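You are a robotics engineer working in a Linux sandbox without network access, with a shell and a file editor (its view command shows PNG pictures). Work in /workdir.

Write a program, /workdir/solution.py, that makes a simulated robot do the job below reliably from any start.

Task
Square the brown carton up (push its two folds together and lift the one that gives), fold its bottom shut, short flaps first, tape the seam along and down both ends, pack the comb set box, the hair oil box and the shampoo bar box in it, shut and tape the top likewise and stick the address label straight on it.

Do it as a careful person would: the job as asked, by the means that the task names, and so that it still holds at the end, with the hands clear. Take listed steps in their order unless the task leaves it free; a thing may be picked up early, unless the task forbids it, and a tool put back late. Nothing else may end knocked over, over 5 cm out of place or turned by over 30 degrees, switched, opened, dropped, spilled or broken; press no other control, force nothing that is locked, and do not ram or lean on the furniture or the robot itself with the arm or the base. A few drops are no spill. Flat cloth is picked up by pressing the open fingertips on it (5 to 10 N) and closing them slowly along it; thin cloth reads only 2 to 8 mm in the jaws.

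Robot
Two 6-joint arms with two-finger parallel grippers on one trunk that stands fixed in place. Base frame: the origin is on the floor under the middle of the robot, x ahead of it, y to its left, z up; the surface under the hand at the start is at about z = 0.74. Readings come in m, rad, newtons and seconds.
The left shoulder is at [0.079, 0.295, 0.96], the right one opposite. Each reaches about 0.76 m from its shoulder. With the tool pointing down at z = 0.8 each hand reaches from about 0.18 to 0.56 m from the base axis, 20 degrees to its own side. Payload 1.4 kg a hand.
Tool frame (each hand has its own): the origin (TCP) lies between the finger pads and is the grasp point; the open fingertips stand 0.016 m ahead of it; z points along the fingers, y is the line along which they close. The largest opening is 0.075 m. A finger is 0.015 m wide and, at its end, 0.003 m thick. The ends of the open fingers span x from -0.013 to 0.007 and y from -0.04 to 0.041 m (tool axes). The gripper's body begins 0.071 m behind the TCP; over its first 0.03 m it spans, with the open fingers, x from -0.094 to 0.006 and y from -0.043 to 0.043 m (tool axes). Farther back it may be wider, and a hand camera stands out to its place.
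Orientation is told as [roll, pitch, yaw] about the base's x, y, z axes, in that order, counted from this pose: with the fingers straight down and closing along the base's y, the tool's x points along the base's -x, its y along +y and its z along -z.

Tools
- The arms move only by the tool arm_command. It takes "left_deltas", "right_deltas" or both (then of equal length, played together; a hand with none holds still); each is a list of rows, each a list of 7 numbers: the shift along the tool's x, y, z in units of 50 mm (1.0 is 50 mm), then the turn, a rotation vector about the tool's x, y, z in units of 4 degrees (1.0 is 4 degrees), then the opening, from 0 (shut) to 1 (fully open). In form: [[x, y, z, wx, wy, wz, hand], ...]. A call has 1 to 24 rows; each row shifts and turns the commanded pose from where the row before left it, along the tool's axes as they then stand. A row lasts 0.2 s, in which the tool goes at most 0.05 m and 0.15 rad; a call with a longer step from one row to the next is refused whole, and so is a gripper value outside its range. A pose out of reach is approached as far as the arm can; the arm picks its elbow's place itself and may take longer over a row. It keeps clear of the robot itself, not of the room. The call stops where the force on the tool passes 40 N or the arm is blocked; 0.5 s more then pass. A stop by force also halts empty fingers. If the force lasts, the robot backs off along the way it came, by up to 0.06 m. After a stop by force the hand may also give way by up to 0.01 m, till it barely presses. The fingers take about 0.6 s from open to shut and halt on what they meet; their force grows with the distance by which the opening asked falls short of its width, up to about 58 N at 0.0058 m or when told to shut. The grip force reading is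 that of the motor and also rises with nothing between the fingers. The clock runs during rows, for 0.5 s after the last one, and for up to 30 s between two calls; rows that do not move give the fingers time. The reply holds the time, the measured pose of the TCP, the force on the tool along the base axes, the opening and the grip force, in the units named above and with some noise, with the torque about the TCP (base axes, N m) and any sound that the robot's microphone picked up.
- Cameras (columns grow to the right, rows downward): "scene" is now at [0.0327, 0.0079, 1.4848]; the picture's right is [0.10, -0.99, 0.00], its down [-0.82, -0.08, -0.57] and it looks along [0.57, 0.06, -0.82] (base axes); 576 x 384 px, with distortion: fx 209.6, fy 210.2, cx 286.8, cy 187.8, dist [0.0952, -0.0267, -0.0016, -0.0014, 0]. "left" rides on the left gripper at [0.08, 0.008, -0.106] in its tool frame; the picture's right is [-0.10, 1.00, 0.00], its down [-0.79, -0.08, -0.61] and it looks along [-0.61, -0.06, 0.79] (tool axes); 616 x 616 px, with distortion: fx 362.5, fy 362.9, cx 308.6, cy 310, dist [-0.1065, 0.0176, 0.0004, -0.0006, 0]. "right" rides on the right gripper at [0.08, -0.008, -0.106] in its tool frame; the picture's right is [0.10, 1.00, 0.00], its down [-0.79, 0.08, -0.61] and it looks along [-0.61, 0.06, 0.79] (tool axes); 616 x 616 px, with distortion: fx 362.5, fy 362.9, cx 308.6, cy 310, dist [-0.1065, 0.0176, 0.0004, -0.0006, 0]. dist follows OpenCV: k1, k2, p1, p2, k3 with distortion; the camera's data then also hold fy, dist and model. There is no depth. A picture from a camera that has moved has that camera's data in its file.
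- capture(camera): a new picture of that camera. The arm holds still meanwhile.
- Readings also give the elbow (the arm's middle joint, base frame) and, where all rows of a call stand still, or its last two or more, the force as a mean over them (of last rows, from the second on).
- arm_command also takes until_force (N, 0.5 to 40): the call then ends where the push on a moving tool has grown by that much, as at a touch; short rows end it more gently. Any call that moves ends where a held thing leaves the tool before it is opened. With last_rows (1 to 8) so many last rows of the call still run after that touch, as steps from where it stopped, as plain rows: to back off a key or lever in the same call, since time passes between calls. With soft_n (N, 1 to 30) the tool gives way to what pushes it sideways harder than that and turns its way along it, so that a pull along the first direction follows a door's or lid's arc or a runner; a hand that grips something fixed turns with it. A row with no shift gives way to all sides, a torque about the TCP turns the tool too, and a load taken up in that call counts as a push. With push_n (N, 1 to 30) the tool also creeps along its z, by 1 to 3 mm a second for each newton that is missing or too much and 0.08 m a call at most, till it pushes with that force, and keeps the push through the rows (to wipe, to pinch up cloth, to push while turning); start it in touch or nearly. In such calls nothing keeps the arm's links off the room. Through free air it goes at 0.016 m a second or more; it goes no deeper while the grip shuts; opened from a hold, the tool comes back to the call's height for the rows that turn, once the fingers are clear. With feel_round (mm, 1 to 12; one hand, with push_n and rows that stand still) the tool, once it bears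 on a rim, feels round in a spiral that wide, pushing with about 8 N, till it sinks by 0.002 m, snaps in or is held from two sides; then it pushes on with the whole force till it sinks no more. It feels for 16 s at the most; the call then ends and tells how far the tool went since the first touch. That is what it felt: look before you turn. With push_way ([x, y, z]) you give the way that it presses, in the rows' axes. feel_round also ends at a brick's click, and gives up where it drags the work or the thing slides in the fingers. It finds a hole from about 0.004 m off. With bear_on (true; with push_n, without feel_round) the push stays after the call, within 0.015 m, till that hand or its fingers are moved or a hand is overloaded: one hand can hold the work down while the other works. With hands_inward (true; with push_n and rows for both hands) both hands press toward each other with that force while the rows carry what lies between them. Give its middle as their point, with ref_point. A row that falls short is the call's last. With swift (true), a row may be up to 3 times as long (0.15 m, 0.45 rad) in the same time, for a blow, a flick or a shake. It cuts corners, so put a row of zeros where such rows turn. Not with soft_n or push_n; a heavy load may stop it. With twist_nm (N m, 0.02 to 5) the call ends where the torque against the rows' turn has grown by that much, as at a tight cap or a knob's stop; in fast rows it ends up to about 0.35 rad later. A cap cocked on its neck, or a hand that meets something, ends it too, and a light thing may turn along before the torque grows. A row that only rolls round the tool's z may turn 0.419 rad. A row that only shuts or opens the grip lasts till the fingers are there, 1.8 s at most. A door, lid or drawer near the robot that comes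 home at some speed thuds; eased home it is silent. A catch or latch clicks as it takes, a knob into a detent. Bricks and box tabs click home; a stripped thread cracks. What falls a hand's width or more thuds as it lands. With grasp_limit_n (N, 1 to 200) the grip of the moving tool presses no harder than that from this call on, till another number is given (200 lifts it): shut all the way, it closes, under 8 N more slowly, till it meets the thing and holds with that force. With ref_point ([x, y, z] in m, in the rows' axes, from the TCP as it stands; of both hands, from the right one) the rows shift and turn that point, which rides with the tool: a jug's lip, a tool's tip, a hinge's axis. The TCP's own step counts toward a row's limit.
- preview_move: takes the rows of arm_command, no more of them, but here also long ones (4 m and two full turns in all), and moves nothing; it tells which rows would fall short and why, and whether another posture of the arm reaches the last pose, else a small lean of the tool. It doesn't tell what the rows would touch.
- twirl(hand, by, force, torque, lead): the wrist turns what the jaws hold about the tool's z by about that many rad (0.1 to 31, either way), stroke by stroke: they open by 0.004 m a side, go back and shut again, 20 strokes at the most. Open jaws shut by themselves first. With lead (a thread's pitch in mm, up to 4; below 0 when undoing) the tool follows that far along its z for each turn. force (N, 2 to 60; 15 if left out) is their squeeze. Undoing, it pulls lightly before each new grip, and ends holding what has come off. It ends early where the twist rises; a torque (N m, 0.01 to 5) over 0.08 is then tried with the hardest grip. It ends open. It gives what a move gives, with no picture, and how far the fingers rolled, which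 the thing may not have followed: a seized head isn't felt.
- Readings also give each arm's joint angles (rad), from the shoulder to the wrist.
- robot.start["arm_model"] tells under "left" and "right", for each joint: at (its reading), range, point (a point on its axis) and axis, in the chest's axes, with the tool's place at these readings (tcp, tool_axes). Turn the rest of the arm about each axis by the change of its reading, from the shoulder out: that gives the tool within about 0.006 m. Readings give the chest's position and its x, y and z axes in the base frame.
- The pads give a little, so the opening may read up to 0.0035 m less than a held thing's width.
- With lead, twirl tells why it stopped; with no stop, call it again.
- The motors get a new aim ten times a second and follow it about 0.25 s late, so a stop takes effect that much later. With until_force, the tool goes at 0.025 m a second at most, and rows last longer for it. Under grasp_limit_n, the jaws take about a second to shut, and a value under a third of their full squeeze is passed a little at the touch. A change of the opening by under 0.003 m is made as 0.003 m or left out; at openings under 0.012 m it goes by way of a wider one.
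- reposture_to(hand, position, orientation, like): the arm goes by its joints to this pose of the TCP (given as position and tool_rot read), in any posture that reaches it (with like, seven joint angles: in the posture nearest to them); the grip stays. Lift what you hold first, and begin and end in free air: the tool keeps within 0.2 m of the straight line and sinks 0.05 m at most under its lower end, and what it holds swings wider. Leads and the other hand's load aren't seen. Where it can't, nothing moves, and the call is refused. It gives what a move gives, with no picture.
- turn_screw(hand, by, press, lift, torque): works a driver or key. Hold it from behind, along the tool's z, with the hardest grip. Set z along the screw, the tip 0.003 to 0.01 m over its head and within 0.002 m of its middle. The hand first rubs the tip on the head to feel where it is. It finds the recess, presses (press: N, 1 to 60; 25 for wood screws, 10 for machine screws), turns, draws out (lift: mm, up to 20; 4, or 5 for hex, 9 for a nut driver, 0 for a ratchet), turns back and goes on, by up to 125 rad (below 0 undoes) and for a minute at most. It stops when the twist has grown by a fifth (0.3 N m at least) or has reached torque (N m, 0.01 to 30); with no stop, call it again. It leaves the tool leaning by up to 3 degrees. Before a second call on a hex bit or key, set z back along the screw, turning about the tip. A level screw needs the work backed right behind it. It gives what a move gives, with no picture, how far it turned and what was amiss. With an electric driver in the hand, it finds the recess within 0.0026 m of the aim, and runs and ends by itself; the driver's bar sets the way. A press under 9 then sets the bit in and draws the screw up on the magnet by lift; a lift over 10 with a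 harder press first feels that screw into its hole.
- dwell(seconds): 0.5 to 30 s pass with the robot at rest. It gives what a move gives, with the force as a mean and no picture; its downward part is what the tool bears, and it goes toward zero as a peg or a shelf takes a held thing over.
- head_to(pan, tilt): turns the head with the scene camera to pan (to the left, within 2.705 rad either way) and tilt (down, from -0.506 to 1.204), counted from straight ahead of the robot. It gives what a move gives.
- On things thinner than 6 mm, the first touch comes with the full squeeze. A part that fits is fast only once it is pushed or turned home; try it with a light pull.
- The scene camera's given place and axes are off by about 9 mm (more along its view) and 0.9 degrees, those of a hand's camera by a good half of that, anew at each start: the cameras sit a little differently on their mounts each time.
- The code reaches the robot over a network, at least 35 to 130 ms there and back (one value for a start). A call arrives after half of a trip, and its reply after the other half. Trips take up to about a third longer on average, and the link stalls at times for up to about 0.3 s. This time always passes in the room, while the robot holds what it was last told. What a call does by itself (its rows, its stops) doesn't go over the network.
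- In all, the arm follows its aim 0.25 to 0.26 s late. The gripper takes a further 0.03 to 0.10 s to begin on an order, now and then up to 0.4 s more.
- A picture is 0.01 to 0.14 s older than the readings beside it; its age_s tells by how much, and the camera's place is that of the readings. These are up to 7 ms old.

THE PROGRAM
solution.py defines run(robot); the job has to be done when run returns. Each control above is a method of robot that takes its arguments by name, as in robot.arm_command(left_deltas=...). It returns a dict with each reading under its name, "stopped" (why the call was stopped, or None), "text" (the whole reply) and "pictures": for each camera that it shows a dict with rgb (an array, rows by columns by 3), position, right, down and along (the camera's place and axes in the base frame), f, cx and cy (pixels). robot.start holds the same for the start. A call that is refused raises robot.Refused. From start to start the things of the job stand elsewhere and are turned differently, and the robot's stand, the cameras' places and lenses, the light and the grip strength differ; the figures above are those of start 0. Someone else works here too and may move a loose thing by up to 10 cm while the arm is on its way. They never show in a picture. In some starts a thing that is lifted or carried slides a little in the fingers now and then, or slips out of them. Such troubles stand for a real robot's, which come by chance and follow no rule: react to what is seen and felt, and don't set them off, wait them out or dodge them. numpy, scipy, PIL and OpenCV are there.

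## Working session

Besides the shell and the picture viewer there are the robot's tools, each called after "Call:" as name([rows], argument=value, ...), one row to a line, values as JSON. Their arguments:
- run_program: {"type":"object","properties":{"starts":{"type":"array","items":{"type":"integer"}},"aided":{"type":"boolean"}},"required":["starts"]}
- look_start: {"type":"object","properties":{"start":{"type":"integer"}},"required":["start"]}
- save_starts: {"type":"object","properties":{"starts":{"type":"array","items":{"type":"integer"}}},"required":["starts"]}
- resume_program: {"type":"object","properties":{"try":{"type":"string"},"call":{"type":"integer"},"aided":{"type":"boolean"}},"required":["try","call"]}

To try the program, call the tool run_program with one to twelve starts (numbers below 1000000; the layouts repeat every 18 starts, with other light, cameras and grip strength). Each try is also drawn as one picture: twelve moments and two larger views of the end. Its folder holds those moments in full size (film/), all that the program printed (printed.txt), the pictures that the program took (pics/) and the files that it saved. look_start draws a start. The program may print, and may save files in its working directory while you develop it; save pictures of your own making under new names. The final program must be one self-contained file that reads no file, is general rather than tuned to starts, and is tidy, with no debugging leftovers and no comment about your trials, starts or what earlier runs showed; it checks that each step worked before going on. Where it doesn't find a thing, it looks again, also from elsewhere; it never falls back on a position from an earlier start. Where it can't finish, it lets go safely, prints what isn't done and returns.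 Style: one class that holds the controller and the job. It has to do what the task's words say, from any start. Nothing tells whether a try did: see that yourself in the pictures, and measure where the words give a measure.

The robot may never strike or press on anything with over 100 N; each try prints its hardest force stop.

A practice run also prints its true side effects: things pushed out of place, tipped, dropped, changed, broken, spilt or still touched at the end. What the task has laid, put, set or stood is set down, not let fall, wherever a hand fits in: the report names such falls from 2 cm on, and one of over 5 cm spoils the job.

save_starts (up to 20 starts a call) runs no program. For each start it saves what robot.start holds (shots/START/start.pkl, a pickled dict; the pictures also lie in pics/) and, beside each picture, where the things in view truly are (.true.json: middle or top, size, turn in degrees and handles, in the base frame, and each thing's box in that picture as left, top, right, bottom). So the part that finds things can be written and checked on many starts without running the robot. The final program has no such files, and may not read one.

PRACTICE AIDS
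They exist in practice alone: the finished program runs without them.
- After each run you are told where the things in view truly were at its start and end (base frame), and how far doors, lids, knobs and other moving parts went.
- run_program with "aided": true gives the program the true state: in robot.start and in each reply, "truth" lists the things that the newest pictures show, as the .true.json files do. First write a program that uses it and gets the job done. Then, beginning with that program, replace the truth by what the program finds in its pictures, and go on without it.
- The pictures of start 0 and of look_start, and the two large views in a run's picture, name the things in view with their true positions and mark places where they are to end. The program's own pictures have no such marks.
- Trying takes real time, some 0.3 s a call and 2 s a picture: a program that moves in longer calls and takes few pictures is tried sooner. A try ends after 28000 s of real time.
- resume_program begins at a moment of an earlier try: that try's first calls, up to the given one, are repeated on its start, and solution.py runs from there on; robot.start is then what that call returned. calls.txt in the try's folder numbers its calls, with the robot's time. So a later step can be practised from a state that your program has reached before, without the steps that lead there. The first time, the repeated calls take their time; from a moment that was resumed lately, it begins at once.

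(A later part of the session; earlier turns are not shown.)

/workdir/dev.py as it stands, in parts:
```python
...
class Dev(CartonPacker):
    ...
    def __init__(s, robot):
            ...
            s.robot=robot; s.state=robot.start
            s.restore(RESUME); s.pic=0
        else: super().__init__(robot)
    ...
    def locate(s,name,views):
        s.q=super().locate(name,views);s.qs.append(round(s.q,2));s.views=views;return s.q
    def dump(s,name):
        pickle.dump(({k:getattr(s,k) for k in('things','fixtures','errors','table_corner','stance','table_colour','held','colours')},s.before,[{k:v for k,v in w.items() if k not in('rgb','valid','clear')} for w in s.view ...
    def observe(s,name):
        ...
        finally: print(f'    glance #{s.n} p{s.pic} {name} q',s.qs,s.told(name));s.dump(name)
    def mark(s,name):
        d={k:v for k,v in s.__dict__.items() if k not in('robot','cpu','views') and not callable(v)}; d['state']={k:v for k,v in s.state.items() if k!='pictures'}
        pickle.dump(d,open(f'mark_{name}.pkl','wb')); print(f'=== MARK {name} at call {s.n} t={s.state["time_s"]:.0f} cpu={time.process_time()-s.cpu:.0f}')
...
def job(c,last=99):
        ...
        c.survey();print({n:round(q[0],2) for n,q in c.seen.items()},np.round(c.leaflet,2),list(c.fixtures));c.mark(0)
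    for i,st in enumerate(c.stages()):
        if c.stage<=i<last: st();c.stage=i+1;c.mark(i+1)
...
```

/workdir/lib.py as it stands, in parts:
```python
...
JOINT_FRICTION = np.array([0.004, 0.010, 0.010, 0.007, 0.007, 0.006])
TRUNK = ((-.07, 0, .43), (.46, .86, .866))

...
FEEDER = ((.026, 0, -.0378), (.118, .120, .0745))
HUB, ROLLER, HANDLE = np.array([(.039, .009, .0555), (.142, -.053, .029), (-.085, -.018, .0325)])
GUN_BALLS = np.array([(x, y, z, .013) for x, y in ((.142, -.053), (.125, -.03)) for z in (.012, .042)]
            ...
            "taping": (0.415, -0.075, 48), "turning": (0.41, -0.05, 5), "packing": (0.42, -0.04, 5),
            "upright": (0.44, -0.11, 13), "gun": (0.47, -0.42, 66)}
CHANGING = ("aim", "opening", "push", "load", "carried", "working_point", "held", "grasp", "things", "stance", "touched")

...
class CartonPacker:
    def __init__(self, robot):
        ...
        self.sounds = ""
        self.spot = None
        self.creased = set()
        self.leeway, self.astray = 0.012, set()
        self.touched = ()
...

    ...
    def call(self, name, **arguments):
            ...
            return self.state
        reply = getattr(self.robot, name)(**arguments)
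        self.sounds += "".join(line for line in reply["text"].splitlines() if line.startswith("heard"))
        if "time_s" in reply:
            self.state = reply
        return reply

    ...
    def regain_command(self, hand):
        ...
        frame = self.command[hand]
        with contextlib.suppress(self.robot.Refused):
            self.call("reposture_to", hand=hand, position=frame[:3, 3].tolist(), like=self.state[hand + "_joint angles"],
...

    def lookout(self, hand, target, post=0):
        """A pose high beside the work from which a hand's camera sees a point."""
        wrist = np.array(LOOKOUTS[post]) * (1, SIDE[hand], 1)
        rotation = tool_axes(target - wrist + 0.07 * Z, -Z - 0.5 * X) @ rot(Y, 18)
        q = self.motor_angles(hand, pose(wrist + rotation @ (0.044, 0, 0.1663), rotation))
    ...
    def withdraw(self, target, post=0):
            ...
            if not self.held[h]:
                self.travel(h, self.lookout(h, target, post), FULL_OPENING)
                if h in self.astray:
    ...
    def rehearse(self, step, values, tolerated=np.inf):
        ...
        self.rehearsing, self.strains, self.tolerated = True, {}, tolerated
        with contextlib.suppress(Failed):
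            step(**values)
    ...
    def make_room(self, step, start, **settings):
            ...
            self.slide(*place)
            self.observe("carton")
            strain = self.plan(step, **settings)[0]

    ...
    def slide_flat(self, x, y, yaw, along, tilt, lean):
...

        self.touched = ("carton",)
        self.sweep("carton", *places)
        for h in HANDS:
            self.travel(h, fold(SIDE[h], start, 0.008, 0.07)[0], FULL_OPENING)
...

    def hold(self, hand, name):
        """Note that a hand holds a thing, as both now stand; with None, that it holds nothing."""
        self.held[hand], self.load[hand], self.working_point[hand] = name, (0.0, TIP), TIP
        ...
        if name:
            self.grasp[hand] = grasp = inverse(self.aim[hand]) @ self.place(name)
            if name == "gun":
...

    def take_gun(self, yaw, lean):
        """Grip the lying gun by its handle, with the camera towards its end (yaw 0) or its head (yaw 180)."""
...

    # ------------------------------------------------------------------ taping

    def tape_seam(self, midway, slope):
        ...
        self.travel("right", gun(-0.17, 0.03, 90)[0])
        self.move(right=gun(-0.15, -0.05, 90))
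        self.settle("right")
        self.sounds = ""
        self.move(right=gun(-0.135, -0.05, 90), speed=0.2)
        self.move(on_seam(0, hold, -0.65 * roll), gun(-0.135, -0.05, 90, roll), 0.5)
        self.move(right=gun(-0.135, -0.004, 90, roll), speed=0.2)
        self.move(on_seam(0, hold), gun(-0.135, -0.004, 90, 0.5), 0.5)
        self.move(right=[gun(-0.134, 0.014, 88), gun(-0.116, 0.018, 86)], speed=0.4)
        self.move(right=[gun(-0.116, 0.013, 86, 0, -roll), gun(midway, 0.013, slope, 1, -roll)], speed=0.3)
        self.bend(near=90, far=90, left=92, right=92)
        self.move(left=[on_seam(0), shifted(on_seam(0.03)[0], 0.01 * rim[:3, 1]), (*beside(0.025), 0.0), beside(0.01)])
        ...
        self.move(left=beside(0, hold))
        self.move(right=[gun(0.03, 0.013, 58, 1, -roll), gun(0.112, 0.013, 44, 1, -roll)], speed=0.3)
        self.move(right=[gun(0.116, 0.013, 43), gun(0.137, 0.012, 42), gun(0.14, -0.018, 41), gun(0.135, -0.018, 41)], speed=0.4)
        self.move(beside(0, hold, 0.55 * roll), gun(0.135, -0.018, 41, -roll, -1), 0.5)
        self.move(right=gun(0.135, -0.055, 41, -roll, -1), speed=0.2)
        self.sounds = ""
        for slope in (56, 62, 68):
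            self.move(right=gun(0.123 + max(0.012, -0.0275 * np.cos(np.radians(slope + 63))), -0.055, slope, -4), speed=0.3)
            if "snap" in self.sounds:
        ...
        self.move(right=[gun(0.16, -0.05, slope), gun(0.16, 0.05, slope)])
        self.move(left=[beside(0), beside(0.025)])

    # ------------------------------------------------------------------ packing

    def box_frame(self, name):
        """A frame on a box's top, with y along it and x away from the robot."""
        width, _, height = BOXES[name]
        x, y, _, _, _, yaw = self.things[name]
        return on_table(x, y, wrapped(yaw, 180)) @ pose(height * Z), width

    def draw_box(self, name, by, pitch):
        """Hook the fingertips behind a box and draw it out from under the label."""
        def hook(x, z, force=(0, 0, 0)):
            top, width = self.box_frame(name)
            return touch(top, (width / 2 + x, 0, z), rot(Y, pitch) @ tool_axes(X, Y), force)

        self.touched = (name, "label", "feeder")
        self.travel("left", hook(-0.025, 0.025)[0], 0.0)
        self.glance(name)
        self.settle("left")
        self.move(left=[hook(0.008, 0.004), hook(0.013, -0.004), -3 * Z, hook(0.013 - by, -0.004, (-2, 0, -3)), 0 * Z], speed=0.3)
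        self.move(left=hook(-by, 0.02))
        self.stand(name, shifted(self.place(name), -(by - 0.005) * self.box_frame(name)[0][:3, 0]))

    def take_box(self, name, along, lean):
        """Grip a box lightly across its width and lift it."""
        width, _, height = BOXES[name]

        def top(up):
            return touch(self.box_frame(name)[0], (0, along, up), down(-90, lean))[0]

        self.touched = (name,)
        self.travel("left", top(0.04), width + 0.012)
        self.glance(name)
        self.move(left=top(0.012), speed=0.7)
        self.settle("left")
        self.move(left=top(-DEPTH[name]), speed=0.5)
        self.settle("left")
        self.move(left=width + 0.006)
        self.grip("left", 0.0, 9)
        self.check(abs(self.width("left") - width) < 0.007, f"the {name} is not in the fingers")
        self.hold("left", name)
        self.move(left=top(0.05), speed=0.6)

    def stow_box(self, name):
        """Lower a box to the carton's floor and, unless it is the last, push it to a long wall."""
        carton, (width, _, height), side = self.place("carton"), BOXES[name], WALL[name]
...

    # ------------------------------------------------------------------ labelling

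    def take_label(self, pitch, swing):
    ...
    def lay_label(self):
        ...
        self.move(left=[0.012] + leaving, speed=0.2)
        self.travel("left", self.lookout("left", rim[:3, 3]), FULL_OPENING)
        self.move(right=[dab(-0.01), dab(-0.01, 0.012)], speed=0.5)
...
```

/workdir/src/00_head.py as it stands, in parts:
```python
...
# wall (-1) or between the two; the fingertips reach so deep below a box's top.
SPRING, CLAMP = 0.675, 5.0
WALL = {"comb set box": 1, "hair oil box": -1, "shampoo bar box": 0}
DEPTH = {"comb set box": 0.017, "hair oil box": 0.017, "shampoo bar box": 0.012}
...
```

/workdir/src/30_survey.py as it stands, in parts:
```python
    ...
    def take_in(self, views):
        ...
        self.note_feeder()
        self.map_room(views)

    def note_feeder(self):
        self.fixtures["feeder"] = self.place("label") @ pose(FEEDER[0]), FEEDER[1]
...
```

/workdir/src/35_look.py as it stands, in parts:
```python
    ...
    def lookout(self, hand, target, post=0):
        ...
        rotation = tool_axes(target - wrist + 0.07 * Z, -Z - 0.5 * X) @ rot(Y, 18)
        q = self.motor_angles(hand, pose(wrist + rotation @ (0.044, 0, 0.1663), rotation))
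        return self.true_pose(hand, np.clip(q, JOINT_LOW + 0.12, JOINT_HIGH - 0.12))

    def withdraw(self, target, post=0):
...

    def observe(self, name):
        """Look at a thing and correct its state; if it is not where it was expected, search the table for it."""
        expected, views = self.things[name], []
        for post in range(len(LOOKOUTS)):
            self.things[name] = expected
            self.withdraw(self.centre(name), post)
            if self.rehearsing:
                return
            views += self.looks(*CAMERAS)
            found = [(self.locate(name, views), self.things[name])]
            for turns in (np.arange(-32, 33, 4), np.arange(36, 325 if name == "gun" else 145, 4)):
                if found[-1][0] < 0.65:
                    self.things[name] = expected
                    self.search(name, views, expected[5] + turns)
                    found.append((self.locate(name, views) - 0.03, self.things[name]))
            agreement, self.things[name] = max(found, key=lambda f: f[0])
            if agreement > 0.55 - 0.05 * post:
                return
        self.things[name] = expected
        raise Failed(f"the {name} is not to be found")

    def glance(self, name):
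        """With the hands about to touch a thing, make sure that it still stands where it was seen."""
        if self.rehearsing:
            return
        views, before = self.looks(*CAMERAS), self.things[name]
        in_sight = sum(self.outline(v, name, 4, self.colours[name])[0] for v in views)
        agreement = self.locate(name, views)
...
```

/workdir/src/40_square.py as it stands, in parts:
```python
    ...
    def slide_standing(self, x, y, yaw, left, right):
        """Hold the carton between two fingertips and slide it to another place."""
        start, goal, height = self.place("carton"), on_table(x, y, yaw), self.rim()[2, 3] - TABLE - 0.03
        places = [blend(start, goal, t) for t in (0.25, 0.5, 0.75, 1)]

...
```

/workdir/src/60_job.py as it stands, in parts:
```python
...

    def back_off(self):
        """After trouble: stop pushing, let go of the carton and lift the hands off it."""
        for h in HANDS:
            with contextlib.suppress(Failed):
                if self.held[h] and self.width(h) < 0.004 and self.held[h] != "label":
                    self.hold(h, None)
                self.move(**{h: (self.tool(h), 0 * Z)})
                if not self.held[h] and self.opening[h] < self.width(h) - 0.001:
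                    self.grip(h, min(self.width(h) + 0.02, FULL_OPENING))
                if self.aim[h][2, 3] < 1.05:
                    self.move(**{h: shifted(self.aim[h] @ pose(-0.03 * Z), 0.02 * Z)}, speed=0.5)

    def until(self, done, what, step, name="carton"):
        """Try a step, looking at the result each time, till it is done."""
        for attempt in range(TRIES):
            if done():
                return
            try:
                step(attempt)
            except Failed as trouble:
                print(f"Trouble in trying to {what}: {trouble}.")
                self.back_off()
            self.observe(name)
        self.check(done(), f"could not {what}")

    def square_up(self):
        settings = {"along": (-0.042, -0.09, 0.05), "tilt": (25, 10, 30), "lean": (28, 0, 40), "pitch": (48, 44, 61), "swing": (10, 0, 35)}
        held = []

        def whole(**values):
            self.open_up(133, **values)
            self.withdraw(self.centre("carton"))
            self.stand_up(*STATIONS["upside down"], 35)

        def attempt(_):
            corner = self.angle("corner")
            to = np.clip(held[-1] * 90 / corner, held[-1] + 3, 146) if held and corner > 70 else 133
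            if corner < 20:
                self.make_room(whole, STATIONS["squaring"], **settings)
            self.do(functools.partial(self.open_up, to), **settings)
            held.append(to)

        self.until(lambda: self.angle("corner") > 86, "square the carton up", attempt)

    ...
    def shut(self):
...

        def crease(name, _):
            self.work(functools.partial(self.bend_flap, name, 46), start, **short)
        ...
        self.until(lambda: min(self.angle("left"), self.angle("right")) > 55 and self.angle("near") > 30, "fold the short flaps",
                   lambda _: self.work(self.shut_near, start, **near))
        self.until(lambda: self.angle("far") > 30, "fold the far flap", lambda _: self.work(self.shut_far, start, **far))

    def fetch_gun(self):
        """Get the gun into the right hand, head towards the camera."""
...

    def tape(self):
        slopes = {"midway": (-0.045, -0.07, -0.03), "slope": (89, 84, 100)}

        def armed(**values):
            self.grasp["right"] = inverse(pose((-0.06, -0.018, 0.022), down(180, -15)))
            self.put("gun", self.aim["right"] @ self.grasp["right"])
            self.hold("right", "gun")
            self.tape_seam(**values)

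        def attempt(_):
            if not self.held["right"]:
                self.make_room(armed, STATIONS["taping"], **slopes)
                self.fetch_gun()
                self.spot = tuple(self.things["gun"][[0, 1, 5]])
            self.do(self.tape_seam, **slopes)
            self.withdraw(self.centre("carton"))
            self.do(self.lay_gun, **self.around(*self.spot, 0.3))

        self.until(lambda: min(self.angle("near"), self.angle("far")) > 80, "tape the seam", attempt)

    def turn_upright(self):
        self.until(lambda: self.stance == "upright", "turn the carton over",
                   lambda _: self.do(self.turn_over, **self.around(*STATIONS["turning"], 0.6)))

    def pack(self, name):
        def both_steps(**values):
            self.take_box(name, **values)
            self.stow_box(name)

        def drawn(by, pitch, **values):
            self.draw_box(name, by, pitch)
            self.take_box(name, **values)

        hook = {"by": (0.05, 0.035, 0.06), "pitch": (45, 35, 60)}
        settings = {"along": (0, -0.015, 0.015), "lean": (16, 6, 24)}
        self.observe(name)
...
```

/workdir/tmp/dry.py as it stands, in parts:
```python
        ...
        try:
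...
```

```bash
cd /workdir; python3 - <<'E'
import sys;sys.path.insert(0,'tmp')
from sub import sub
sub('src/00_head.py','TRUNK = ((-.07, 0, .43), (.46, .86, .866))','TRUNK = ((-.07, 0, .828), (.46, .86, .076))',
'''"upright": (0.44, -0.11, 13), "gun": (0.47, -0.42, 66)}''','''"upright": (0.44, -0.11, 13), "gun": (0.38, -0.53, 45)}''',
'''"things", "stance", "touched")''','''"things", "stance", "touched",
            "gun_home")''',
'''        self.spot = None
        self.creased = set()
''','''        self.creased, self.finished = set(), set()
''')
sub('src/10_motion.py','''        reply = getattr(self.robot, name)(**arguments)
''','''        try:
            reply = getattr(self.robot, name)(**arguments)
        except self.robot.Refused as refusal:
            raise Failed(f"the robot refused a call ({refusal})") from None
''')
sub('src/15_travel.py','contextlib.suppress(self.robot.Refused)','contextlib.suppress(Failed)')
sub('src/35_look.py','''    def lookout(self, hand, target, post=0):
        """A pose high beside the work from which a hand's camera sees a point."""
        wrist = np.array(LOOKOUTS[post]) * (1, SIDE[hand], 1)
''','''    def lookout(self, hand, target, wrist):
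        """A pose with the wrist at a place, from which a hand's camera sees a point."""
''','''self.travel(h, self.lookout(h, target, post), FULL_OPENING)''','''self.travel(h, self.lookout(h, target, np.array(LOOKOUTS[post]) * (1, SIDE[h], 1)), FULL_OPENING)''')
s=open('src/50_tape.py').read()
a=s.index('    def take_gun');b=s.index('    # ------------------------------------------------------------------ taping')
s=s[:a]+'''    def lay(self, hand, x, y, yaw):
        """Set what a hand holds down on the table."""
        name = self.held[hand]
        place = on_table(x, y, yaw) @ pose(BOXES.get(name, 0 * Z)[2] / 2 * Z)
        goal = self.bringing(hand, place)
        self.touched = (name,)
        self.travel(hand, shifted(goal, 0.06 * Z))
        self.move(**{hand: shifted(goal, 0.025 * Z)}, speed=0.7)
        self.settle(hand, tolerance=0.003)
        self.move(**{hand: shifted(goal, 0.002 * Z)}, speed=0.3)
        self.hold(hand, None)
        self.stand(name, place)
        self.move(**{hand: goal}, speed=0.3)
        self.grip(hand, BOXES[name][0] + 0.012 if name in BOXES else 0.05)
        self.move(**{hand: shifted(goal, 0.08 * Z)})

    def put_back(self, hand):
        """Set what a hand holds down where it was taken."""
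        self.do(functools.partial(self.lay, hand), **self.around(*self.things[self.held[hand]][[0, 1, 5]], 0.3))

    def take_gun(self, yaw, lean):
        """Grip the lying gun by its handle, with the camera towards its end (yaw 0) or its head (yaw 180)."""
        def handle(up=0.0):
            return self.place("gun") @ pose(GRIP + up * Z, down(yaw, lean))

        self.touched = ("gun",)
        self.travel("right", handle(0.06), 0.055)
        self.glance("gun")
        self.gun_home = self.gun_home or tuple(self.things["gun"][[0, 1, 5]])
        self.move(right=handle(0.045))
        self.settle("right")
        self.move(right=handle(), speed=0.5)
        self.settle("right")
        self.move(right=0.03)
        self.grip("right", 0.0)
        self.check(0.012 < self.width("right") < 0.028, "the gun's handle is not in the fingers")
        self.hold("right", "gun")
        self.move(right=[handle(0.025), handle(0.06)], speed=0.4)

    def move_gun(self, x, y, yaw, lean):
        self.take_gun(0, lean)
        self.lay("right", x, y, yaw)

'''+s[b:]
open('src/50_tape.py','w').write(s)
sub('src/00_head.py','''HUB, ROLLER, HANDLE = np.array([(.039, .009, .0555), (.142, -.053, .029), (-.085, -.018, .0325)])''',
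'''HUB, ROLLER, HANDLE, GRIP = np.array([(.039, .009, .0555), (.142, -.053, .029), (-.085, -.018, .0325), (-.06, -.018, .022)])''')
sub('src/50_tape.py','''        self.move(right=gun(-0.15, -0.05, 90))
        self.settle("right")
        self.sounds = ""
        self.move(right=gun(-0.135, -0.05, 90), speed=0.2)
        self.move(on_seam(0, hold, -0.65 * roll), gun(-0.135, -0.05, 90, roll), 0.5)
''','''        self.move(right=gun(-0.15, -0.06, 90))
        self.settle("right")
        self.move(right=gun(-0.135, -0.06, 90), speed=0.2)
        self.move(on_seam(0, hold, -0.65 * roll), gun(-0.135, -0.052, 90, roll), 0.5)
''','''        self.move(right=[gun(-0.134, 0.014, 88), gun(-0.116, 0.018, 86)], speed=0.4)
        self.move(right=[gun(-0.116, 0.013, 86, 0, -roll), gun(midway, 0.013, slope, 1, -roll)], speed=0.3)
''','''        self.move(right=[gun(-0.134, 0.014, 88), gun(-0.108, 0.018, 86)], speed=0.4)
        lead(gun(-0.106, 0.013, 86, 0, -roll), gun(-0.085, 0.013, 87, 1, -roll), gun(midway, 0.013, slope, 1, -roll))
''','''        self.move(right=[gun(0.03, 0.013, 58, 1, -roll), gun(0.112, 0.013, 44, 1, -roll)], speed=0.3)
        self.move(right=[gun(0.116, 0.013, 43), gun(0.137, 0.012, 42), gun(0.14, -0.018, 41), gun(0.135, -0.018, 41)], speed=0.4)
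        self.move(beside(0, hold, 0.55 * roll), gun(0.135, -0.018, 41, -roll, -1), 0.5)
        self.move(right=gun(0.135, -0.055, 41, -roll, -1), speed=0.2)
''','''        lead(gun(0.03, 0.013, 58, 1, -roll), gun(0.112, 0.013, 44, 1, -roll))
        lead([gun(0.116, 0.013, 43), gun(0.139, 0.012, 42), gun(0.142, -0.014, 41), gun(0.135, -0.016, 41)])
        self.move(beside(0, hold, 0.55 * roll), gun(0.135, -0.019, 41, -roll, -1), 0.5)
        lead(gun(0.135, -0.057, 41, -roll, -1), speed=0.2)
''','''-0.055, slope, -4), speed=0.3)''','''-0.057, slope, -4), speed=0.3)''','''        self.touched = ("carton",)
        self.travel("left", on_seam(0.085)[0], FULL_OPENING)
''','''        def lead(*path, speed=0.3):
            self.follow("right", path, 0.018, "the gun's roller is off its way", speed)

        self.touched = ("carton",)
        self.travel("left", on_seam(0.085)[0], FULL_OPENING)
''','''        self.move(left=[beside(0), beside(0.025)])
''','''        self.move(left=[beside(0), beside(0.025)])

    def tape_is_on(self):
        """Whether the tape, less blue than the carton beside it, runs all along the seam and down both ends."""
        rim, legs = self.rim(), (-0.012, -0.022, -0.032)
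        points = np.array([(0, y, z) for y in (-0.123, 0.123) for z in legs] + [(0, y, 0.002) for y in np.linspace(-0.11, 0.11, 12)])
        normals, best = np.repeat([-Y, Y, Z], (3, 3, 12), 0), np.full(len(points), -np.inf)
        views = self.looks(*CAMERAS)
        self.travel("right", self.lookout("right", apply(rim, points[0]), apply(rim, (-0.22, -0.3, 0.2))), FULL_OPENING)
        for view in views + self.looks("right"):
            rgb, clear = self.sample(view, self.project(view, apply(rim, points[:, None] + np.outer((-0.012, 0.012, -0.05, 0.05), X))))
            blue, lines = self.chroma(rgb)[..., 1], apply(inverse(rim), view["frame"][:3, 3]) - points
            facing = clear.all(1) & (np.sum(lines * normals, 1) > 0.2 * np.linalg.norm(lines, axis=1))
            best[facing] = np.maximum(best, blue[:, 2:].min(1) - blue[:, :2].mean(1))[facing]
        self.tape_contrast = best
        return np.all(best[np.isfinite(best)] > 0.12)
''')
s=open('src/55_pack.py').read()
a=s.index('    def draw_box');b=s.index('    def stow_box')
s=s[:a]+'''    def draw_box(self, name, by, pitch):
        """Hook the fingertips behind a box and draw it out: towards the robot or, with a pitch over 90, away from it."""
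        (top, width), side = self.box_frame(name), np.sign(90 - pitch)

        def hook(x, z, pull=0.0, press=0.0):
            return touch(top, (side * (width / 2 + x), 0, z), rot(Y, pitch) @ tool_axes(X, Y), (-side * pull, 0, -press))

        self.touched = (name, "label", "feeder")
        self.travel("left", hook(-0.025, 0.025)[0], 0.0)
        self.glance(name)
        self.settle("left")
        self.move(left=[hook(0.008, 0.004), hook(0.013, -0.004), -3 * Z, hook(0.013 - by, -0.004, 2, 3), 0 * Z], speed=0.3)
        self.move(left=hook(-by, 0.02))
        self.stand(name, shifted(self.place(name), -side * (by - 0.005) * top[:3, 0]))

    def take_box(self, name, along, lean, tilt):
        """Grip a box lightly across its width and lift it. In a tilted hand it turns till it lies flat on the pads."""
        width, depth = BOXES[name][0], DEPTH[name] - 0.0002 * tilt

        def top(up, tilt=tilt):
            return touch(self.box_frame(name)[0], (0, along, -depth), rot(Y, tilt) @ down(-90, lean))[0] @ pose(-up * rot(Y, lean) @ Z)

        self.touched = (name,)
        self.travel("left", top(0.055), width + 0.012 + 0.0002 * tilt)
        self.glance(name)
        self.move(left=top(depth + 0.012), speed=0.7)
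        self.settle("left")
        self.move(left=top(0), speed=0.5)
        self.settle("left")
        self.move(left=width + 0.006)
        self.grip("left", 0.0, 9)
        self.check(abs(self.width("left") - width) < 0.007, f"the {name} is not in the fingers")
        self.hold("left", name, top(0, 0))
        self.move(left=shifted(top(0), 0.065 * Z), speed=0.6)

'''+s[b:]
s=s.replace('''    # ------------------------------------------------------------------ labelling
''','''    def is_packed(self, name, views):
        """Whether a good part of a box shows inside the carton."""
        cells = apply(self.place("carton"), self.grid((-0.08, 0.08), (-0.115, 0.115), 0.008 + BOXES[name][2]))
        opening, seen = self.rim() @ pose(FLAP * Z), np.zeros(cells.shape[:2], bool)
        for view in views:
            rgb, clear = self.sample(view, self.project(view, cells))
            inside, eye = apply(inverse(opening), cells), apply(inverse(opening), view["frame"][:3, 3])
            entry = inside + (eye - inside) * inside[..., 2:] / (inside[..., 2:] - eye[2])
            seen |= clear & np.all(np.abs(entry[..., :2]) < (WIDTH / 2, LENGTH / 2), axis=2) & (self.share(view, rgb, self.colours[name]) > 0.6)
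        self.packed_share = seen.sum() * CELL ** 2 / np.prod(BOXES[name][:2])
        return self.packed_share > 0.25

    # ------------------------------------------------------------------ labelling
''').replace('''self.travel("left", self.lookout("left", rim[:3, 3]), FULL_OPENING)''','''self.travel("left", self.lookout("left", rim[:3, 3], np.array(LOOKOUTS[0])), FULL_OPENING)''')
open('src/55_pack.py','w').write(s)
sub('src/50_tape.py','''    def hold(self, hand, name):
        """Note that a hand holds a thing, as both now stand; with None, that it holds nothing."""''','''    def hold(self, hand, name, tool=None):
        """Note that a hand holds a thing, as it lies to a tool pose; with None, that it holds nothing."""''','inverse(self.aim[hand]) @ self.place(name)','inverse(self.aim[hand] if tool is None else tool) @ self.place(name)')
E
python3 - <<'E'
import sys;sys.path.insert(0,'/workdir')
from lib import *
lean=16;R=down(-90,lean);print(R@(-rot(Y,lean)@Z),R@(-rot(Y,-lean)@Z))
E
```

```text
[3.21590011e-33 1.40477091e-17 1.00000000e+00] [-3.24481965e-17  5.29919264e-01  8.48048096e-01]
```

```bash
cd /workdir; python3 - <<'E'
import sys;sys.path.insert(0,'tmp')
from sub import sub
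s=open('src/60_job.py').read()
a=s.index('    def back_off');b=s.index('    def square_up')
s=s[:a]+'''    def back_off(self):
        """After trouble: stop pushing, let go of the carton, lift the hands off it and set down what they hold."""
        for h in HANDS:
            if self.held[h] != "label" and self.width(h) < 0.004:
                self.hold(h, None)
        with contextlib.suppress(Failed):
            self.move(*[(self.tool(h), 0 * Z) for h in HANDS])
        for h in HANDS:
            with contextlib.suppress(Failed):
                if not self.held[h] and self.opening[h] < self.width(h) - 0.001:
                    self.grip(h, min(self.width(h) + 0.02, FULL_OPENING))
                if self.aim[h][2, 3] < 1.05:
                    self.move(**{h: shifted(self.aim[h] @ pose(-0.03 * Z * (not self.held[h])), (0.07 if self.held[h] else 0.02) * Z)}, speed=0.5)
        for h in HANDS:
            if self.held[h] not in (None, "label"):
                self.withdraw(self.centre("carton"))
                self.put_back(h)

    def until(self, done, what, step, name="carton"):
        """Try a step, looking at a thing after each time, till it is done."""
        for _ in range(TRIES):
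            if done():
                return
            try:
                step()
            except Failed as trouble:
                print(f"Trouble in trying to {what}: {trouble}.")
                self.back_off()
            self.observe(name)
        self.check(done(), f"could not {what}")

    def ready_gun(self):
        """Lay the gun out of the way, turned so that the hand can grip it with the camera towards its head."""
        def turn(**values):
            self.move_gun(**values)
            if self.rehearsing:
                self.take_gun(*TAPING_GRIP)

        self.observe("gun")
        self.until(lambda: self.gun_home and self.plan(functools.partial(self.take_gun, *TAPING_GRIP))[0] < 2, "lay the gun ready",
                   lambda: self.do(turn, **self.around(*STATIONS["gun"]), lean=(5, -15, 40)), "gun")

'''+s[b:]
a=s.index('    def fetch_gun')
s=s[:a]+'''    def tape(self):
        slopes = {"midway": (-0.045, -0.07, -0.03), "slope": (89, 84, 100)}

        def armed(**values):
            self.hold("right", "gun", self.place("gun") @ pose(GRIP, down(*TAPING_GRIP)))
            self.tape_seam(**values)

        def attempt():
            self.make_room(armed, STATIONS["taping"], **slopes)
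            self.ready_gun()
            self.take_gun(*TAPING_GRIP)
            self.do(self.tape_seam, **slopes)
            self.withdraw(self.centre("carton"))
            self.put_back("right")

        self.until(lambda: min(self.angle("near"), self.angle("far")) > 80 and self.tape_is_on(), "tape the seam", attempt)

    def turn_upright(self):
        self.until(lambda: self.stance == "upright", "turn the carton over",
                   lambda: self.do(self.turn_over, **self.around(*STATIONS["turning"], 0.6)))

    def pack(self, name):
        settings = {"along": (0, -0.015, 0.015), "lean": (16, 6, 24), "tilt": (0, 0, 15)}
        hooks = ({"by": (0.05, 0.035, 0.06), "pitch": (45, 35, 60)}, {"by": (0.03, 0.02, 0.045), "pitch": (128, 120, 140)})

        def whole(**values):
            self.take_box(name, **values)
            self.stow_box(name)

        def drawn(by, pitch, **values):
            self.draw_box(name, by, pitch)
            self.take_box(name, **values)

        def attempt():
            self.observe(name)
            strain = self.plan(functools.partial(self.take_box, name), **settings)[0]
            if strain > 0.5:
                least, values = min((self.plan(drawn, **hook, **settings) for hook in hooks), key=lambda plan: plan[0])
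                if least + 0.5 < strain:
                    self.draw_box(name, values["by"], values["pitch"])
                    self.observe(name)
            self.work(whole, STATIONS["packing"], **settings)

        self.until(lambda: self.is_packed(name), f"pack the {name}", attempt)
        del self.things[name]

    def return_gun(self):
        self.observe("gun")
        self.until(lambda: np.all(np.abs(wrapped(self.things["gun"][[0, 1, 5]] - self.gun_home)) < (0.022, 0.022, 12)), "put the gun back",
                   lambda: self.do(self.move_gun, **self.around(*self.gun_home, 0.1), lean=(5, -15, 40)), "gun")

    def label(self):
        settings = {"pitch": (25, 18, 40), "swing": (0, -50, 50)}

        def whole(**values):
            self.take_label(**values)
            self.lay_label()

        def on_top():
            return self.things["label"][2] > self.rim()[2, 3] - 0.01

        self.observe("label")
        self.note_feeder()
        self.until(on_top, "stick the label on",
                   lambda: self.do(self.lay_label) if self.held["left"] else self.work(whole, STATIONS["taping"], **settings), "label")
        self.observe("carton")
        label = inverse(self.rim()) @ self.place("label")
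        self.check(abs(wrapped(yaw_of(label), 90)) < 6 and np.all(np.abs(label[:2, 3]) < (0.05, 0.06)), "the label is not straight on the top")

    def stages(self):
        return [("lay the gun ready", self.ready_gun), ("square the carton up", self.square_up),
                ("stand it on its top", self.stand_on_top), ("fold its bottom shut", self.shut), ("tape its bottom", self.tape),
                ("turn it over", self.turn_upright), *[(f"pack the {name}", functools.partial(self.pack, name)) for name in BOXES],
                ("fold its top shut", self.shut), ("tape its top", self.tape), ("put the gun back", self.return_gun),
                ("stick the label on straight", self.label)]
'''
s=s.replace('def attempt(_):','def attempt():').replace('lambda _: ','lambda: ').replace('def crease(name, _):','def crease(name):')
s=s.replace('''        self.until(lambda: self.angle("corner") > 86''','''        self.observe("carton")
        self.until(lambda: self.angle("corner") > 86''')
open('src/60_job.py','w').write(s)
sub('src/00_head.py','''SPRING, CLAMP = 0.675, 5.0
''','''SPRING, CLAMP, TAPING_GRIP = 0.675, 5.0, (180, -15)
''','''        self.creased, self.finished = set(), set()
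''','''        self.creased = set()
        self.last_seen, self.views = {}, []
''')
s=open('src/35_look.py').read()
a=s.index('    def observe');b=s.index('    def glance')
s=s[:a]+'''    def observe(self, name):
        """Look at a thing and correct its state. Where it is not as expected, it may be as last seen, or elsewhere."""
        guesses = [(self.stance, self.things[name])]
        stance, state = self.last_seen[name]
        if not np.array_equal(state, self.things[name]):
            guesses.append((stance if name == "carton" else self.stance, state))
        target, self.views = self.centre(name), []
        for post in range(len(LOOKOUTS)):
            self.withdraw(target, post)
            if name in self.held.values():
                return
            self.views += self.looks(*CAMERAS)
            found = []
            for turns, (self.stance, self.things[name]) in itertools.product(((), range(-32, 33, 4), range(36, 325 if name == "gun" else 145, 4)), guesses):
                if turns:
                    self.search(name, self.views, self.things[name][5] + turns)
                found.append((self.locate(name, self.views) - 0.03 * bool(turns), self.stance, self.things[name]))
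                if found[-1][0] > 0.65:
                    break
            agreement, self.stance, self.things[name] = max(found, key=lambda f: f[0])
            if agreement > 0.55 - 0.05 * post:
                self.last_seen[name] = self.stance, self.things[name]
                return
            self.stance, self.things[name] = guesses[0]
        raise Failed(f"the {name} is not to be found")

'''+s[b:]
open('src/35_look.py','w').write(s)
sub('src/30_survey.py','''        self.map_room(views)
''','''        self.map_room(views)
        self.last_seen = {name: (self.stance, state) for name, state in self.things.items()}
''')
sub('src/55_pack.py','''    def is_packed(self, name, views):
        """Whether a good part of a box shows inside the carton."""''','''    def is_packed(self, name):
        """Whether the last views show a good part of a box inside the carton."""''','        for view in views:\n            rgb, clear = self.sample(view, self.project(view, cells))','        for view in self.views:\n            rgb, clear = self.sample(view, self.project(view, cells))')
sub('src/40_square.py','''        start, goal, height = self.place("carton"), on_table(x, y, yaw), self.rim()[2, 3] - TABLE - 0.03
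''','''        start, height = self.place("carton"), self.rim()[2, 3] - TABLE - 0.03
        goal = on_table(x, y, yaw + np.clip(yaw - yaw_of(start), -2.5, 2.5) * (self.stance == "upright"))
''')
sub('dev.py','''    for i,st in enumerate(c.stages()):''','''    for i,(what,st) in enumerate(c.stages()):''',"s.qs.append(round(s.q,2));s.views=views;return s.q","s.qs.append(round(s.q,2));s.dviews=views;return s.q","for w in s.views],s.pic)","for w in s.dviews],s.pic)","('robot','cpu','views')","('robot','cpu','views','dviews')",
'''    def mark(s,name):''','''    def tape_is_on(s):
        r=super().tape_is_on();print(f'  TAPE #{s.n} p{s.pic}',r,' '.join('.' if np.isinf(x) else f'{x*100:.0f}' for x in s.tape_contrast));return r
    def is_packed(s,name):
        r=super().is_packed(name);print(f'  PACKED #{s.n}',name,round(s.packed_share,2));return r
    def mark(s,name):''',"s.restore(RESUME); s.pic=0","s.restore(RESUME); s.pic=0; s.views=[]")
sub('tmp/dry.py','''    def glance(s,n): pass
''','''    def glance(s,n): pass
    def tape_is_on(s): return True
    def is_packed(s,n): return s.things[n][2]>TABLE+BOXES[n][2]/2+.004
''','''for st in c.stages()[''','''for what,st in c.stages()[''',"'   FAILED in',nm(st),e","'   FAILED in',what,e","if st<s.quiet and 'slide' in nm(step): print('   slide',","if st<s.quiet and ('slide' in nm(step) or nm(step)=='turn'): print('  ',nm(step)[:5],")
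E
./build.sh exp/all.py; cd tmp; cat > h3.py <<'E'
from ob import *
for run,call in (('070_start16',510),('070_start16',642),('070_start10',409)):
    c,V,b=obs(run,call);c.views=V;c.colours=dict(LOOKS)
    for n in BOXES: c.is_packed(n);print(run,call,n,round(c.packed_share,2))
E
python3 h3.py; cd ..; (python3 -u tmp/dry.py 0,1,2,3,5,6,7,8 3 > tmp/dry_a.txt 2>&1 &); python3 -u tmp/dry.py 9,10,11,12,13,14,15,16 3 > tmp/dry_b.txt 2>&1; sleep 20; cat tmp/dry_a.txt tmp/dry_b.txt | cut -c1-250
```

```text
070_start16 510 comb set box 0.0
070_start16 510 hair oil box 0.18
070_start16 510 shampoo bar box 0.0
070_start16 642 comb set box 1.07
070_start16 642 hair oil box 0.0
070_start16 642 shampoo bar box 0.05
070_start10 409 comb set box 0.0
070_start10 409 hair oil box 0.22
070_start10 409 shampoo bar box 0.0
LAYOUT 0 [ 0.482 -0.039  1.045] gun [ 0.476 -0.408  1.267]
   turn [ 0.38 -0.53 45.  ]
   slide [ 0.501 -0.077  3.876]
   10s
LAYOUT 1 [0.377 0.007 2.9  ] gun [ 0.437 -0.354  1.607]
   turn [ 0.346 -0.495 36.025]
   slide [ 0.499 -0.049 -9.921]
   11s
LAYOUT 2 [ 0.421 -0.034 12.286] gun [ 0.458 -0.385  5.649]
   turn [ 0.407 -0.49  41.247]
   slide [ 0.506 -0.021  1.566]
   12s
LAYOUT 3 [  0.499  -0.044 -14.067] gun [ 0.489 -0.447  9.024]
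   turn [ 0.38 -0.53 45.  ]
   2s
LAYOUT 5 [ 0.453 -0.068 -7.798] gun [ 0.438 -0.432  7.195]
   turn [ 0.333 -0.532 43.516]
   12s
LAYOUT 6 [0.485 0.014 8.183] gun [ 0.503 -0.37  11.382]
   turn [ 0.411 -0.517 41.914]
   2s
LAYOUT 7 [ 0.482 -0.048 -4.194] gun [ 0.518 -0.421 -5.025]
   turn [ 0.429 -0.532 43.516]
   slide [ 0.544 -0.096  9.111]
   13s
LAYOUT 8 [0.363 0.099 4.167] gun [  0.383  -0.334 -15.801]
   turn [ 0.301 -0.472 45.854]
   slide [0.458 0.01  1.938]
   26s
LAYOUT 9 [ 0.421 -0.051  5.294] gun [ 0.44  -0.415 14.195]
   turn [ 0.352 -0.501 45.247]
   slide [  0.51   -0.058 -16.083]
   14s
LAYOUT 10 [ 0.333 -0.    -5.075] gun [ 0.378 -0.396 26.747]
   turn [ 0.334 -0.489 35.835]
     station whole 1.07 [ 0.446 -0.041 -8.703] carton-leaflet=0.8@stand_up+10 left-body=0.2@press+1 9s
   slide [ 0.443 -0.039 -7.73 ]
   open_up(133,) 1.13 {'along': 0.002, 'tilt': 25.0, 'lean': 23.0, 'pitch': 61.0, 'swing': 35.0} left-body=0.7@press+1 carton-leaflet=0.4@open_up+39 4s
   29s
LAYOUT 11 [ 0.365 -0.064 -9.795] gun [ 0.374 -0.432  6.379]
   turn [ 0.348 -0.515 34.666]
   slide [ 0.495 -0.087 -1.285]
   9s
LAYOUT 12 [ 0.489  0.001 -8.838] gun [ 0.459 -0.372  9.373]
   turn [ 0.374 -0.512 49.821]
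   11s
LAYOUT 13 [ 0.3   -0.061 -1.381] gun [ 0.324 -0.432 -1.757]
   turn [ 0.388 -0.453 37.042]
     station whole 3.28 [ 0.444 -0.048 -9.981] carton-label=1.0@open_up+39 left-body=1.0@press+1 carton-feeder=0.6@open_up+39 right-gun=0.2@open_up+25 arms=0.2@open_up+42 carton-leaflet=0.2@stand_up+10 11s
   slide_flat 2.38 {'x': 0.443, 'y': -0.042, 'yaw': -10.0, 'along': 0.056, 'tilt': 10.0, 'lean': 11.0} right-gun=2.3@slide_flat+18 6s
   open_up(133,) 3.12 {'along': 0.01, 'tilt': 16.0, 'lean': 35.0, 'pitch': 61.0, 'swing': 31.0} left-body=1.0@press+1 carton-label=1.0@open_up+39 carton-feeder=0.9@open_up+39 5s
   36s
LAYOUT 14 [  0.485  -0.066 -20.716] gun [ 0.45  -0.461  8.83 ]
   turn [ 0.38 -0.53 45.  ]
   9s
LAYOUT 15 [ 0.345  0.017 10.143] gun [ 0.38  -0.348 -2.808]
   turn [ 0.334 -0.489 35.835]
   slide [ 0.484 -0.006 -7.766]
   17s
LAYOUT 16 [ 0.433 -0.042  8.101] gun [  0.448  -0.447 -10.793]
   turn [ 0.346 -0.495 36.025]
   slide [  0.477  -0.098 -25.164]
   31s
```

```bash
cd /workdir; python3 - <<'E'
import sys;sys.path.insert(0,'tmp')
from sub import sub
s=open('src/55_pack.py').read()
a=s.index('    def is_packed');b=s.index('    # ------------------------------------------------------------------ labelling')
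s=s[:a]+'''    def is_packed(self, name):
        """Whether most of a box shows inside the carton, seen from above."""
        carton, (width, length, height) = self.place("carton"), BOXES[name]
        self.travel("left", self.within_reach("left", carton @ pose((0, 0.03, 0.225), down(-90, 16))), FULL_OPENING)
        view, = self.looks("left")
        rgb, clear = self.sample(view, self.project(view, apply(carton, self.grid((-0.08, 0.08), (-0.115, 0.115), 0.008 + height))))
        self.packed_share = np.sum(clear & (self.share(view, rgb, self.colours[name]) > 0.6)) * CELL ** 2 / (width * length)
        return self.packed_share > 0.4

'''+s[b:]
open('src/55_pack.py','w').write(s)
sub('src/35_look.py','''        q = self.motor_angles(hand, pose(wrist + rotation @ (0.044, 0, 0.1663), rotation))
        return self.true_pose(hand, np.clip(q, JOINT_LOW + 0.12, JOINT_HIGH - 0.12))
''','''        return self.within_reach(hand, pose(wrist + rotation @ (0.044, 0, 0.1663), rotation))
''','''    def lookout(''','''    def within_reach(self, hand, frame):
        """A pose near this one that keeps well off the joints' limits."""
        q = np.clip(self.motor_angles(hand, frame), JOINT_LOW + (0.12, 0.12, 0.5, 0.12, 0.12, 0.12), JOINT_HIGH - 0.12)
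        return self.true_pose(hand, q)

    def lookout(''','target, self.views = self.centre(name), []','target, views = self.centre(name), []','self.views','views')
sub('src/00_head.py','self.last_seen, self.views = {}, []','self.last_seen = {}')
sub('src/60_job.py','''        self.until(lambda: self.is_packed(name), f"pack the {name}", attempt)
''','''        self.until(lambda: tried and self.is_packed(name), f"pack the {name}", attempt)
''','''        def attempt():
            self.observe(name)
''','''        def attempt():
            tried.append(name)
            self.observe(name)
''','''"pitch": (128, 120, 140)})
''','''"pitch": (128, 120, 140)})
        tried = []
''')
sub('dev.py',"; s.views=[]","","('robot','cpu','views','dviews')","('robot','cpu','dviews')")
E
./build.sh exp/all.py; cat tmp/fake2.py; (python3 -u tmp/dry.py 8,10,13,16 > tmp/dry_a.txt 2>&1 &); python3 -u tmp/dry.py 0,1,11,15 > tmp/dry_b.txt 2>&1; sleep 60; cat tmp/dry_a.txt tmp/dry_b.txt | cut -c1-250
```

```text
# smoke test of solution.py's dev wrapper + perception calls on a kinematic dummy
import sys;sys.argv=['x','16']
src=open('/workdir/tmp/fake.py').read().replace("g['Dev'].verbose=False; g['Dev'].strict=False","""
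def take_in(s,v):
    s.balance(v);s.__dict__.update(pickle.load(open('/workdir/tmp/lay_16.pkl','rb')));s.seen={};s.leaflet=0
g['CartonPacker'].take_in=take_in
old=g['CartonPacker'].locate
def locate(s,n,v):
    b=s.things[n];old(s,n,v);s.things[n]=b;return .9
g['CartonPacker'].locate=locate
oc=g['CartonPacker'].check
g['CartonPacker'].check=lambda s,c,m:oc(s,c or 'fingers' in m or 'jams' in m,m)
""").replace("s.st['text']='time_s'","s.st['text']='time_s';s.st['stopped']=None")
exec(src)
LAYOUT 8 [0.363 0.099 4.167] gun [  0.383  -0.334 -15.801]
   turn [ 0.301 -0.472 45.854]
   slide [0.458 0.01  1.938]
   slide [ 0.426 -0.072 46.986]
   slide [ 0.495 -0.138  2.255]
   slide [ 0.443 -0.112 43.803]
   83s
LAYOUT 10 [ 0.333 -0.    -5.075] gun [ 0.378 -0.396 26.747]
   turn [ 0.334 -0.489 35.835]
     station whole 1.07 [ 0.446 -0.041 -8.703] carton-leaflet=0.8@stand_up+10 left-body=0.2@press+1 8s
   slide [ 0.443 -0.039 -7.73 ]
   open_up(133,) 1.13 {'along': 0.002, 'tilt': 25.0, 'lean': 23.0, 'pitch': 61.0, 'swing': 35.0} left-body=0.7@press+1 carton-leaflet=0.4@open_up+39 3s
   slide [ 0.425 -0.098 46.216]
     station whole 0.86 [ 0.414 -0.013 -1.724] left-reach=0.9@take_box+12 2s
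   slide [ 0.414 -0.013 -1.724]
   whole 0.84 {'along': -0.015, 'lean': 6.0, 'tilt': 12.0} left-reach=0.8@take_box+12 0s
   slide [ 0.462 -0.16  -0.511]
   slide_standing 3.45 {'x': 0.426, 'y': -0.094, 'yaw': 42.0, 'left': -13.0, 'right': 60.0} right-leaflet=3.5@slide_standing+14 3s
   107s
LAYOUT 13 [ 0.3   -0.061 -1.381] gun [ 0.324 -0.432 -1.757]
   turn [ 0.388 -0.453 37.042]
     station whole 3.28 [ 0.444 -0.048 -9.981] carton-label=1.0@open_up+39 left-body=1.0@press+1 carton-feeder=0.6@open_up+39 right-gun=0.2@open_up+25 arms=0.2@open_up+42 carton-leaflet=0.2@stand_up+10 10s
   slide_flat 2.38 {'x': 0.443, 'y': -0.042, 'yaw': -10.0, 'along': 0.056, 'tilt': 10.0, 'lean': 11.0} right-gun=2.3@slide_flat+18 5s
   open_up(133,) 3.12 {'along': 0.01, 'tilt': 16.0, 'lean': 35.0, 'pitch': 61.0, 'swing': 31.0} left-body=1.0@press+1 carton-label=1.0@open_up+39 carton-feeder=0.9@open_up+39 5s
   slide [ 0.416 -0.084 45.273]
     station whole 8.09 [ 0.419 -0.034  4.437] left-body=4.9@take_box+12 left-hair oil box=3.2@take_box+12 2s
   slide [ 0.418 -0.035  4.846]
   whole 8.07 {'along': 0.015, 'lean': 21.0, 'tilt': 15.0} left-body=4.9@take_box+12 left-hair oil box=3.2@take_box+12 1s
   slide [ 0.497 -0.141  3.077]
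   slide [ 0.436 -0.091 43.226]
   113s
LAYOUT 16 [ 0.433 -0.042  8.101] gun [  0.448  -0.447 -10.793]
   turn [ 0.346 -0.495 36.025]
LAYOUT 0 [ 0.482 -0.039  1.045] gun [ 0.476 -0.408  1.267]
   turn [ 0.38 -0.53 45.  ]
   slide [ 0.501 -0.077  3.876]
   slide [ 0.412 -0.105 42.563]
   slide [ 0.483 -0.139  2.156]
   slide [ 0.437 -0.069 47.664]
   62s
LAYOUT 1 [0.377 0.007 2.9  ] gun [ 0.437 -0.354  1.607]
   turn [ 0.346 -0.495 36.025]
   slide [ 0.499 -0.049 -9.921]
   slide [ 0.439 -0.065 48.07 ]
   slide [ 0.492 -0.143  9.158]
   slide [ 0.441 -0.106 44.736]
   70s
LAYOUT 11 [ 0.365 -0.064 -9.795] gun [ 0.374 -0.432  6.379]
   turn [ 0.348 -0.515 34.666]
   slide [ 0.495 -0.087 -1.285]
   slide [ 0.418 -0.093 44.691]
   slide [ 0.46  -0.151  2.4  ]
   slide [ 0.437 -0.081 45.992]
   53s
LAYOUT 15 [ 0.345  0.017 10.143] gun [ 0.38  -0.348 -2.808]
   turn [ 0.334 -0.489 35.835]
   slide [ 0.484 -0.006 -7.766]
   slide [ 0.426 -0.08  45.846]
   slide [ 0.485 -0.116  5.13 ]
   slide [ 0.441 -0.084 45.919]
   move_gun 0.62 {'x': 0.387, 'y': -0.348, 'yaw': -3.0, 'lean': 23.0} right-cloth 4=0.6@take_gun+11 1s
   59s
```

```bash
cd /workdir; cat tmp/dry_a.txt | tail -8 | cut -c1-250; cat > tmp/h4.py <<'E'
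import sys;sys.path.insert(0,'/workdir/tmp')
from dry import *
for n in (13,10):
    c=layout(n);c.stance='upright';c.things['carton']=np.r_[.42,-.04,TABLE,0,0,5,90,0,0,0,0];c.withdraw(c.centre('carton'));name='comb set box'
    def drawn(by,pitch,**v): c.draw_box(name,by,pitch);c.take_box(name,**v)
    print(c.plan(functools.partial(c.draw_box,name),by=(.03,.02,.045),pitch=(128,120,140)),top(c))
    print(c.plan(drawn,by=(.03,.02,.045),pitch=(128,120,140),along=(0,-.015,.015),lean=(16,6,24),tilt=(0,0,15)),top(c))
    for p in (100,110,120,130,140):
        print(p,round(c.rehearse(functools.partial(c.draw_box,name),dict(by=.03,pitch=p)),1),top(c))
E
python3 tmp/h4.py
```

```text
     station whole 8.09 [ 0.419 -0.034  4.437] left-body=4.9@take_box+12 left-hair oil box=3.2@take_box+12 2s
   slide [ 0.418 -0.035  4.846]
   whole 8.07 {'along': 0.015, 'lean': 21.0, 'tilt': 15.0} left-body=4.9@take_box+12 left-hair oil box=3.2@take_box+12 1s
   slide [ 0.497 -0.141  3.077]
   slide [ 0.436 -0.091 43.226]
   113s
LAYOUT 16 [ 0.433 -0.042  8.101] gun [  0.448  -0.447 -10.793]
   turn [ 0.346 -0.495 36.025]
(8.734528937878471, {'by': 0.02536133407002695, 'pitch': 129.82634957184604}) comb set box-table=3.0@draw_box+13 left-carton=3.0@draw_box+12 left-body=2.3@draw_box+11 comb set box-hair oil box=0.4@draw_box+13
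(12.132811810476879, {'by': 0.02, 'pitch': 130.20461386830462, 'along': -0.015, 'lean': 19.768839112743525, 'tilt': 13.347116953796851}) comb set box-table=3.7@draw_box+13 left-hair oil box=3.2@take_box+12 left-carton=2.9@draw_box+8 left-body=2.3@take_box+12
100 22.1 left-body=18.6@draw_box+11 comb set box-table=2.5@draw_box+13 comb set box-hair oil box=0.9@draw_box+13
110 17.5 left-body=10.1@draw_box+11 left-carton=4.0@draw_box+12 comb set box-table=2.5@draw_box+13 comb set box-hair oil box=0.9@draw_box+13
120 12.2 left-body=4.7@draw_box+11 left-carton=4.1@draw_box+12 comb set box-table=2.5@draw_box+13 comb set box-hair oil box=0.9@draw_box+13
130 8.9 left-carton=3.2@draw_box+12 comb set box-table=2.5@draw_box+13 left-body=2.3@draw_box+11 comb set box-hair oil box=0.9@draw_box+13
140 10.1 left-carton=5.2@draw_box+11 comb set box-table=2.5@draw_box+13 left-body=1.2@draw_box+11 comb set box-hair oil box=0.9@draw_box+13 left-hair oil box=0.3@draw_box+11
(0.6456639070205945, {'by': 0.02945574101714269, 'pitch': 127.74695987490468}) comb set box-table=0.5@draw_box+13
(0.6458109460010327, {'by': 0.02975335550280248, 'pitch': 127.61624608604902, 'along': -0.000141889691564138, 'lean': 15.74405721904923, 'tilt': 0.0}) comb set box-table=0.5@draw_box+13
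100 2.0 left-body=1.4@draw_box+11 comb set box-table=0.5@draw_box+13 comb set box-hair oil box=0.2@draw_box+13
110 0.7 comb set box-table=0.5@draw_box+13 comb set box-hair oil box=0.2@draw_box+13
120 0.6 comb set box-table=0.5@draw_box+13 comb set box-hair oil box=0.2@draw_box+13
130 0.6 comb set box-table=0.5@draw_box+13 comb set box-hair oil box=0.2@draw_box+13
140 2.0 left-label=1.3@draw_box+11 comb set box-table=0.5@draw_box+13 comb set box-hair oil box=0.2@draw_box+13
```

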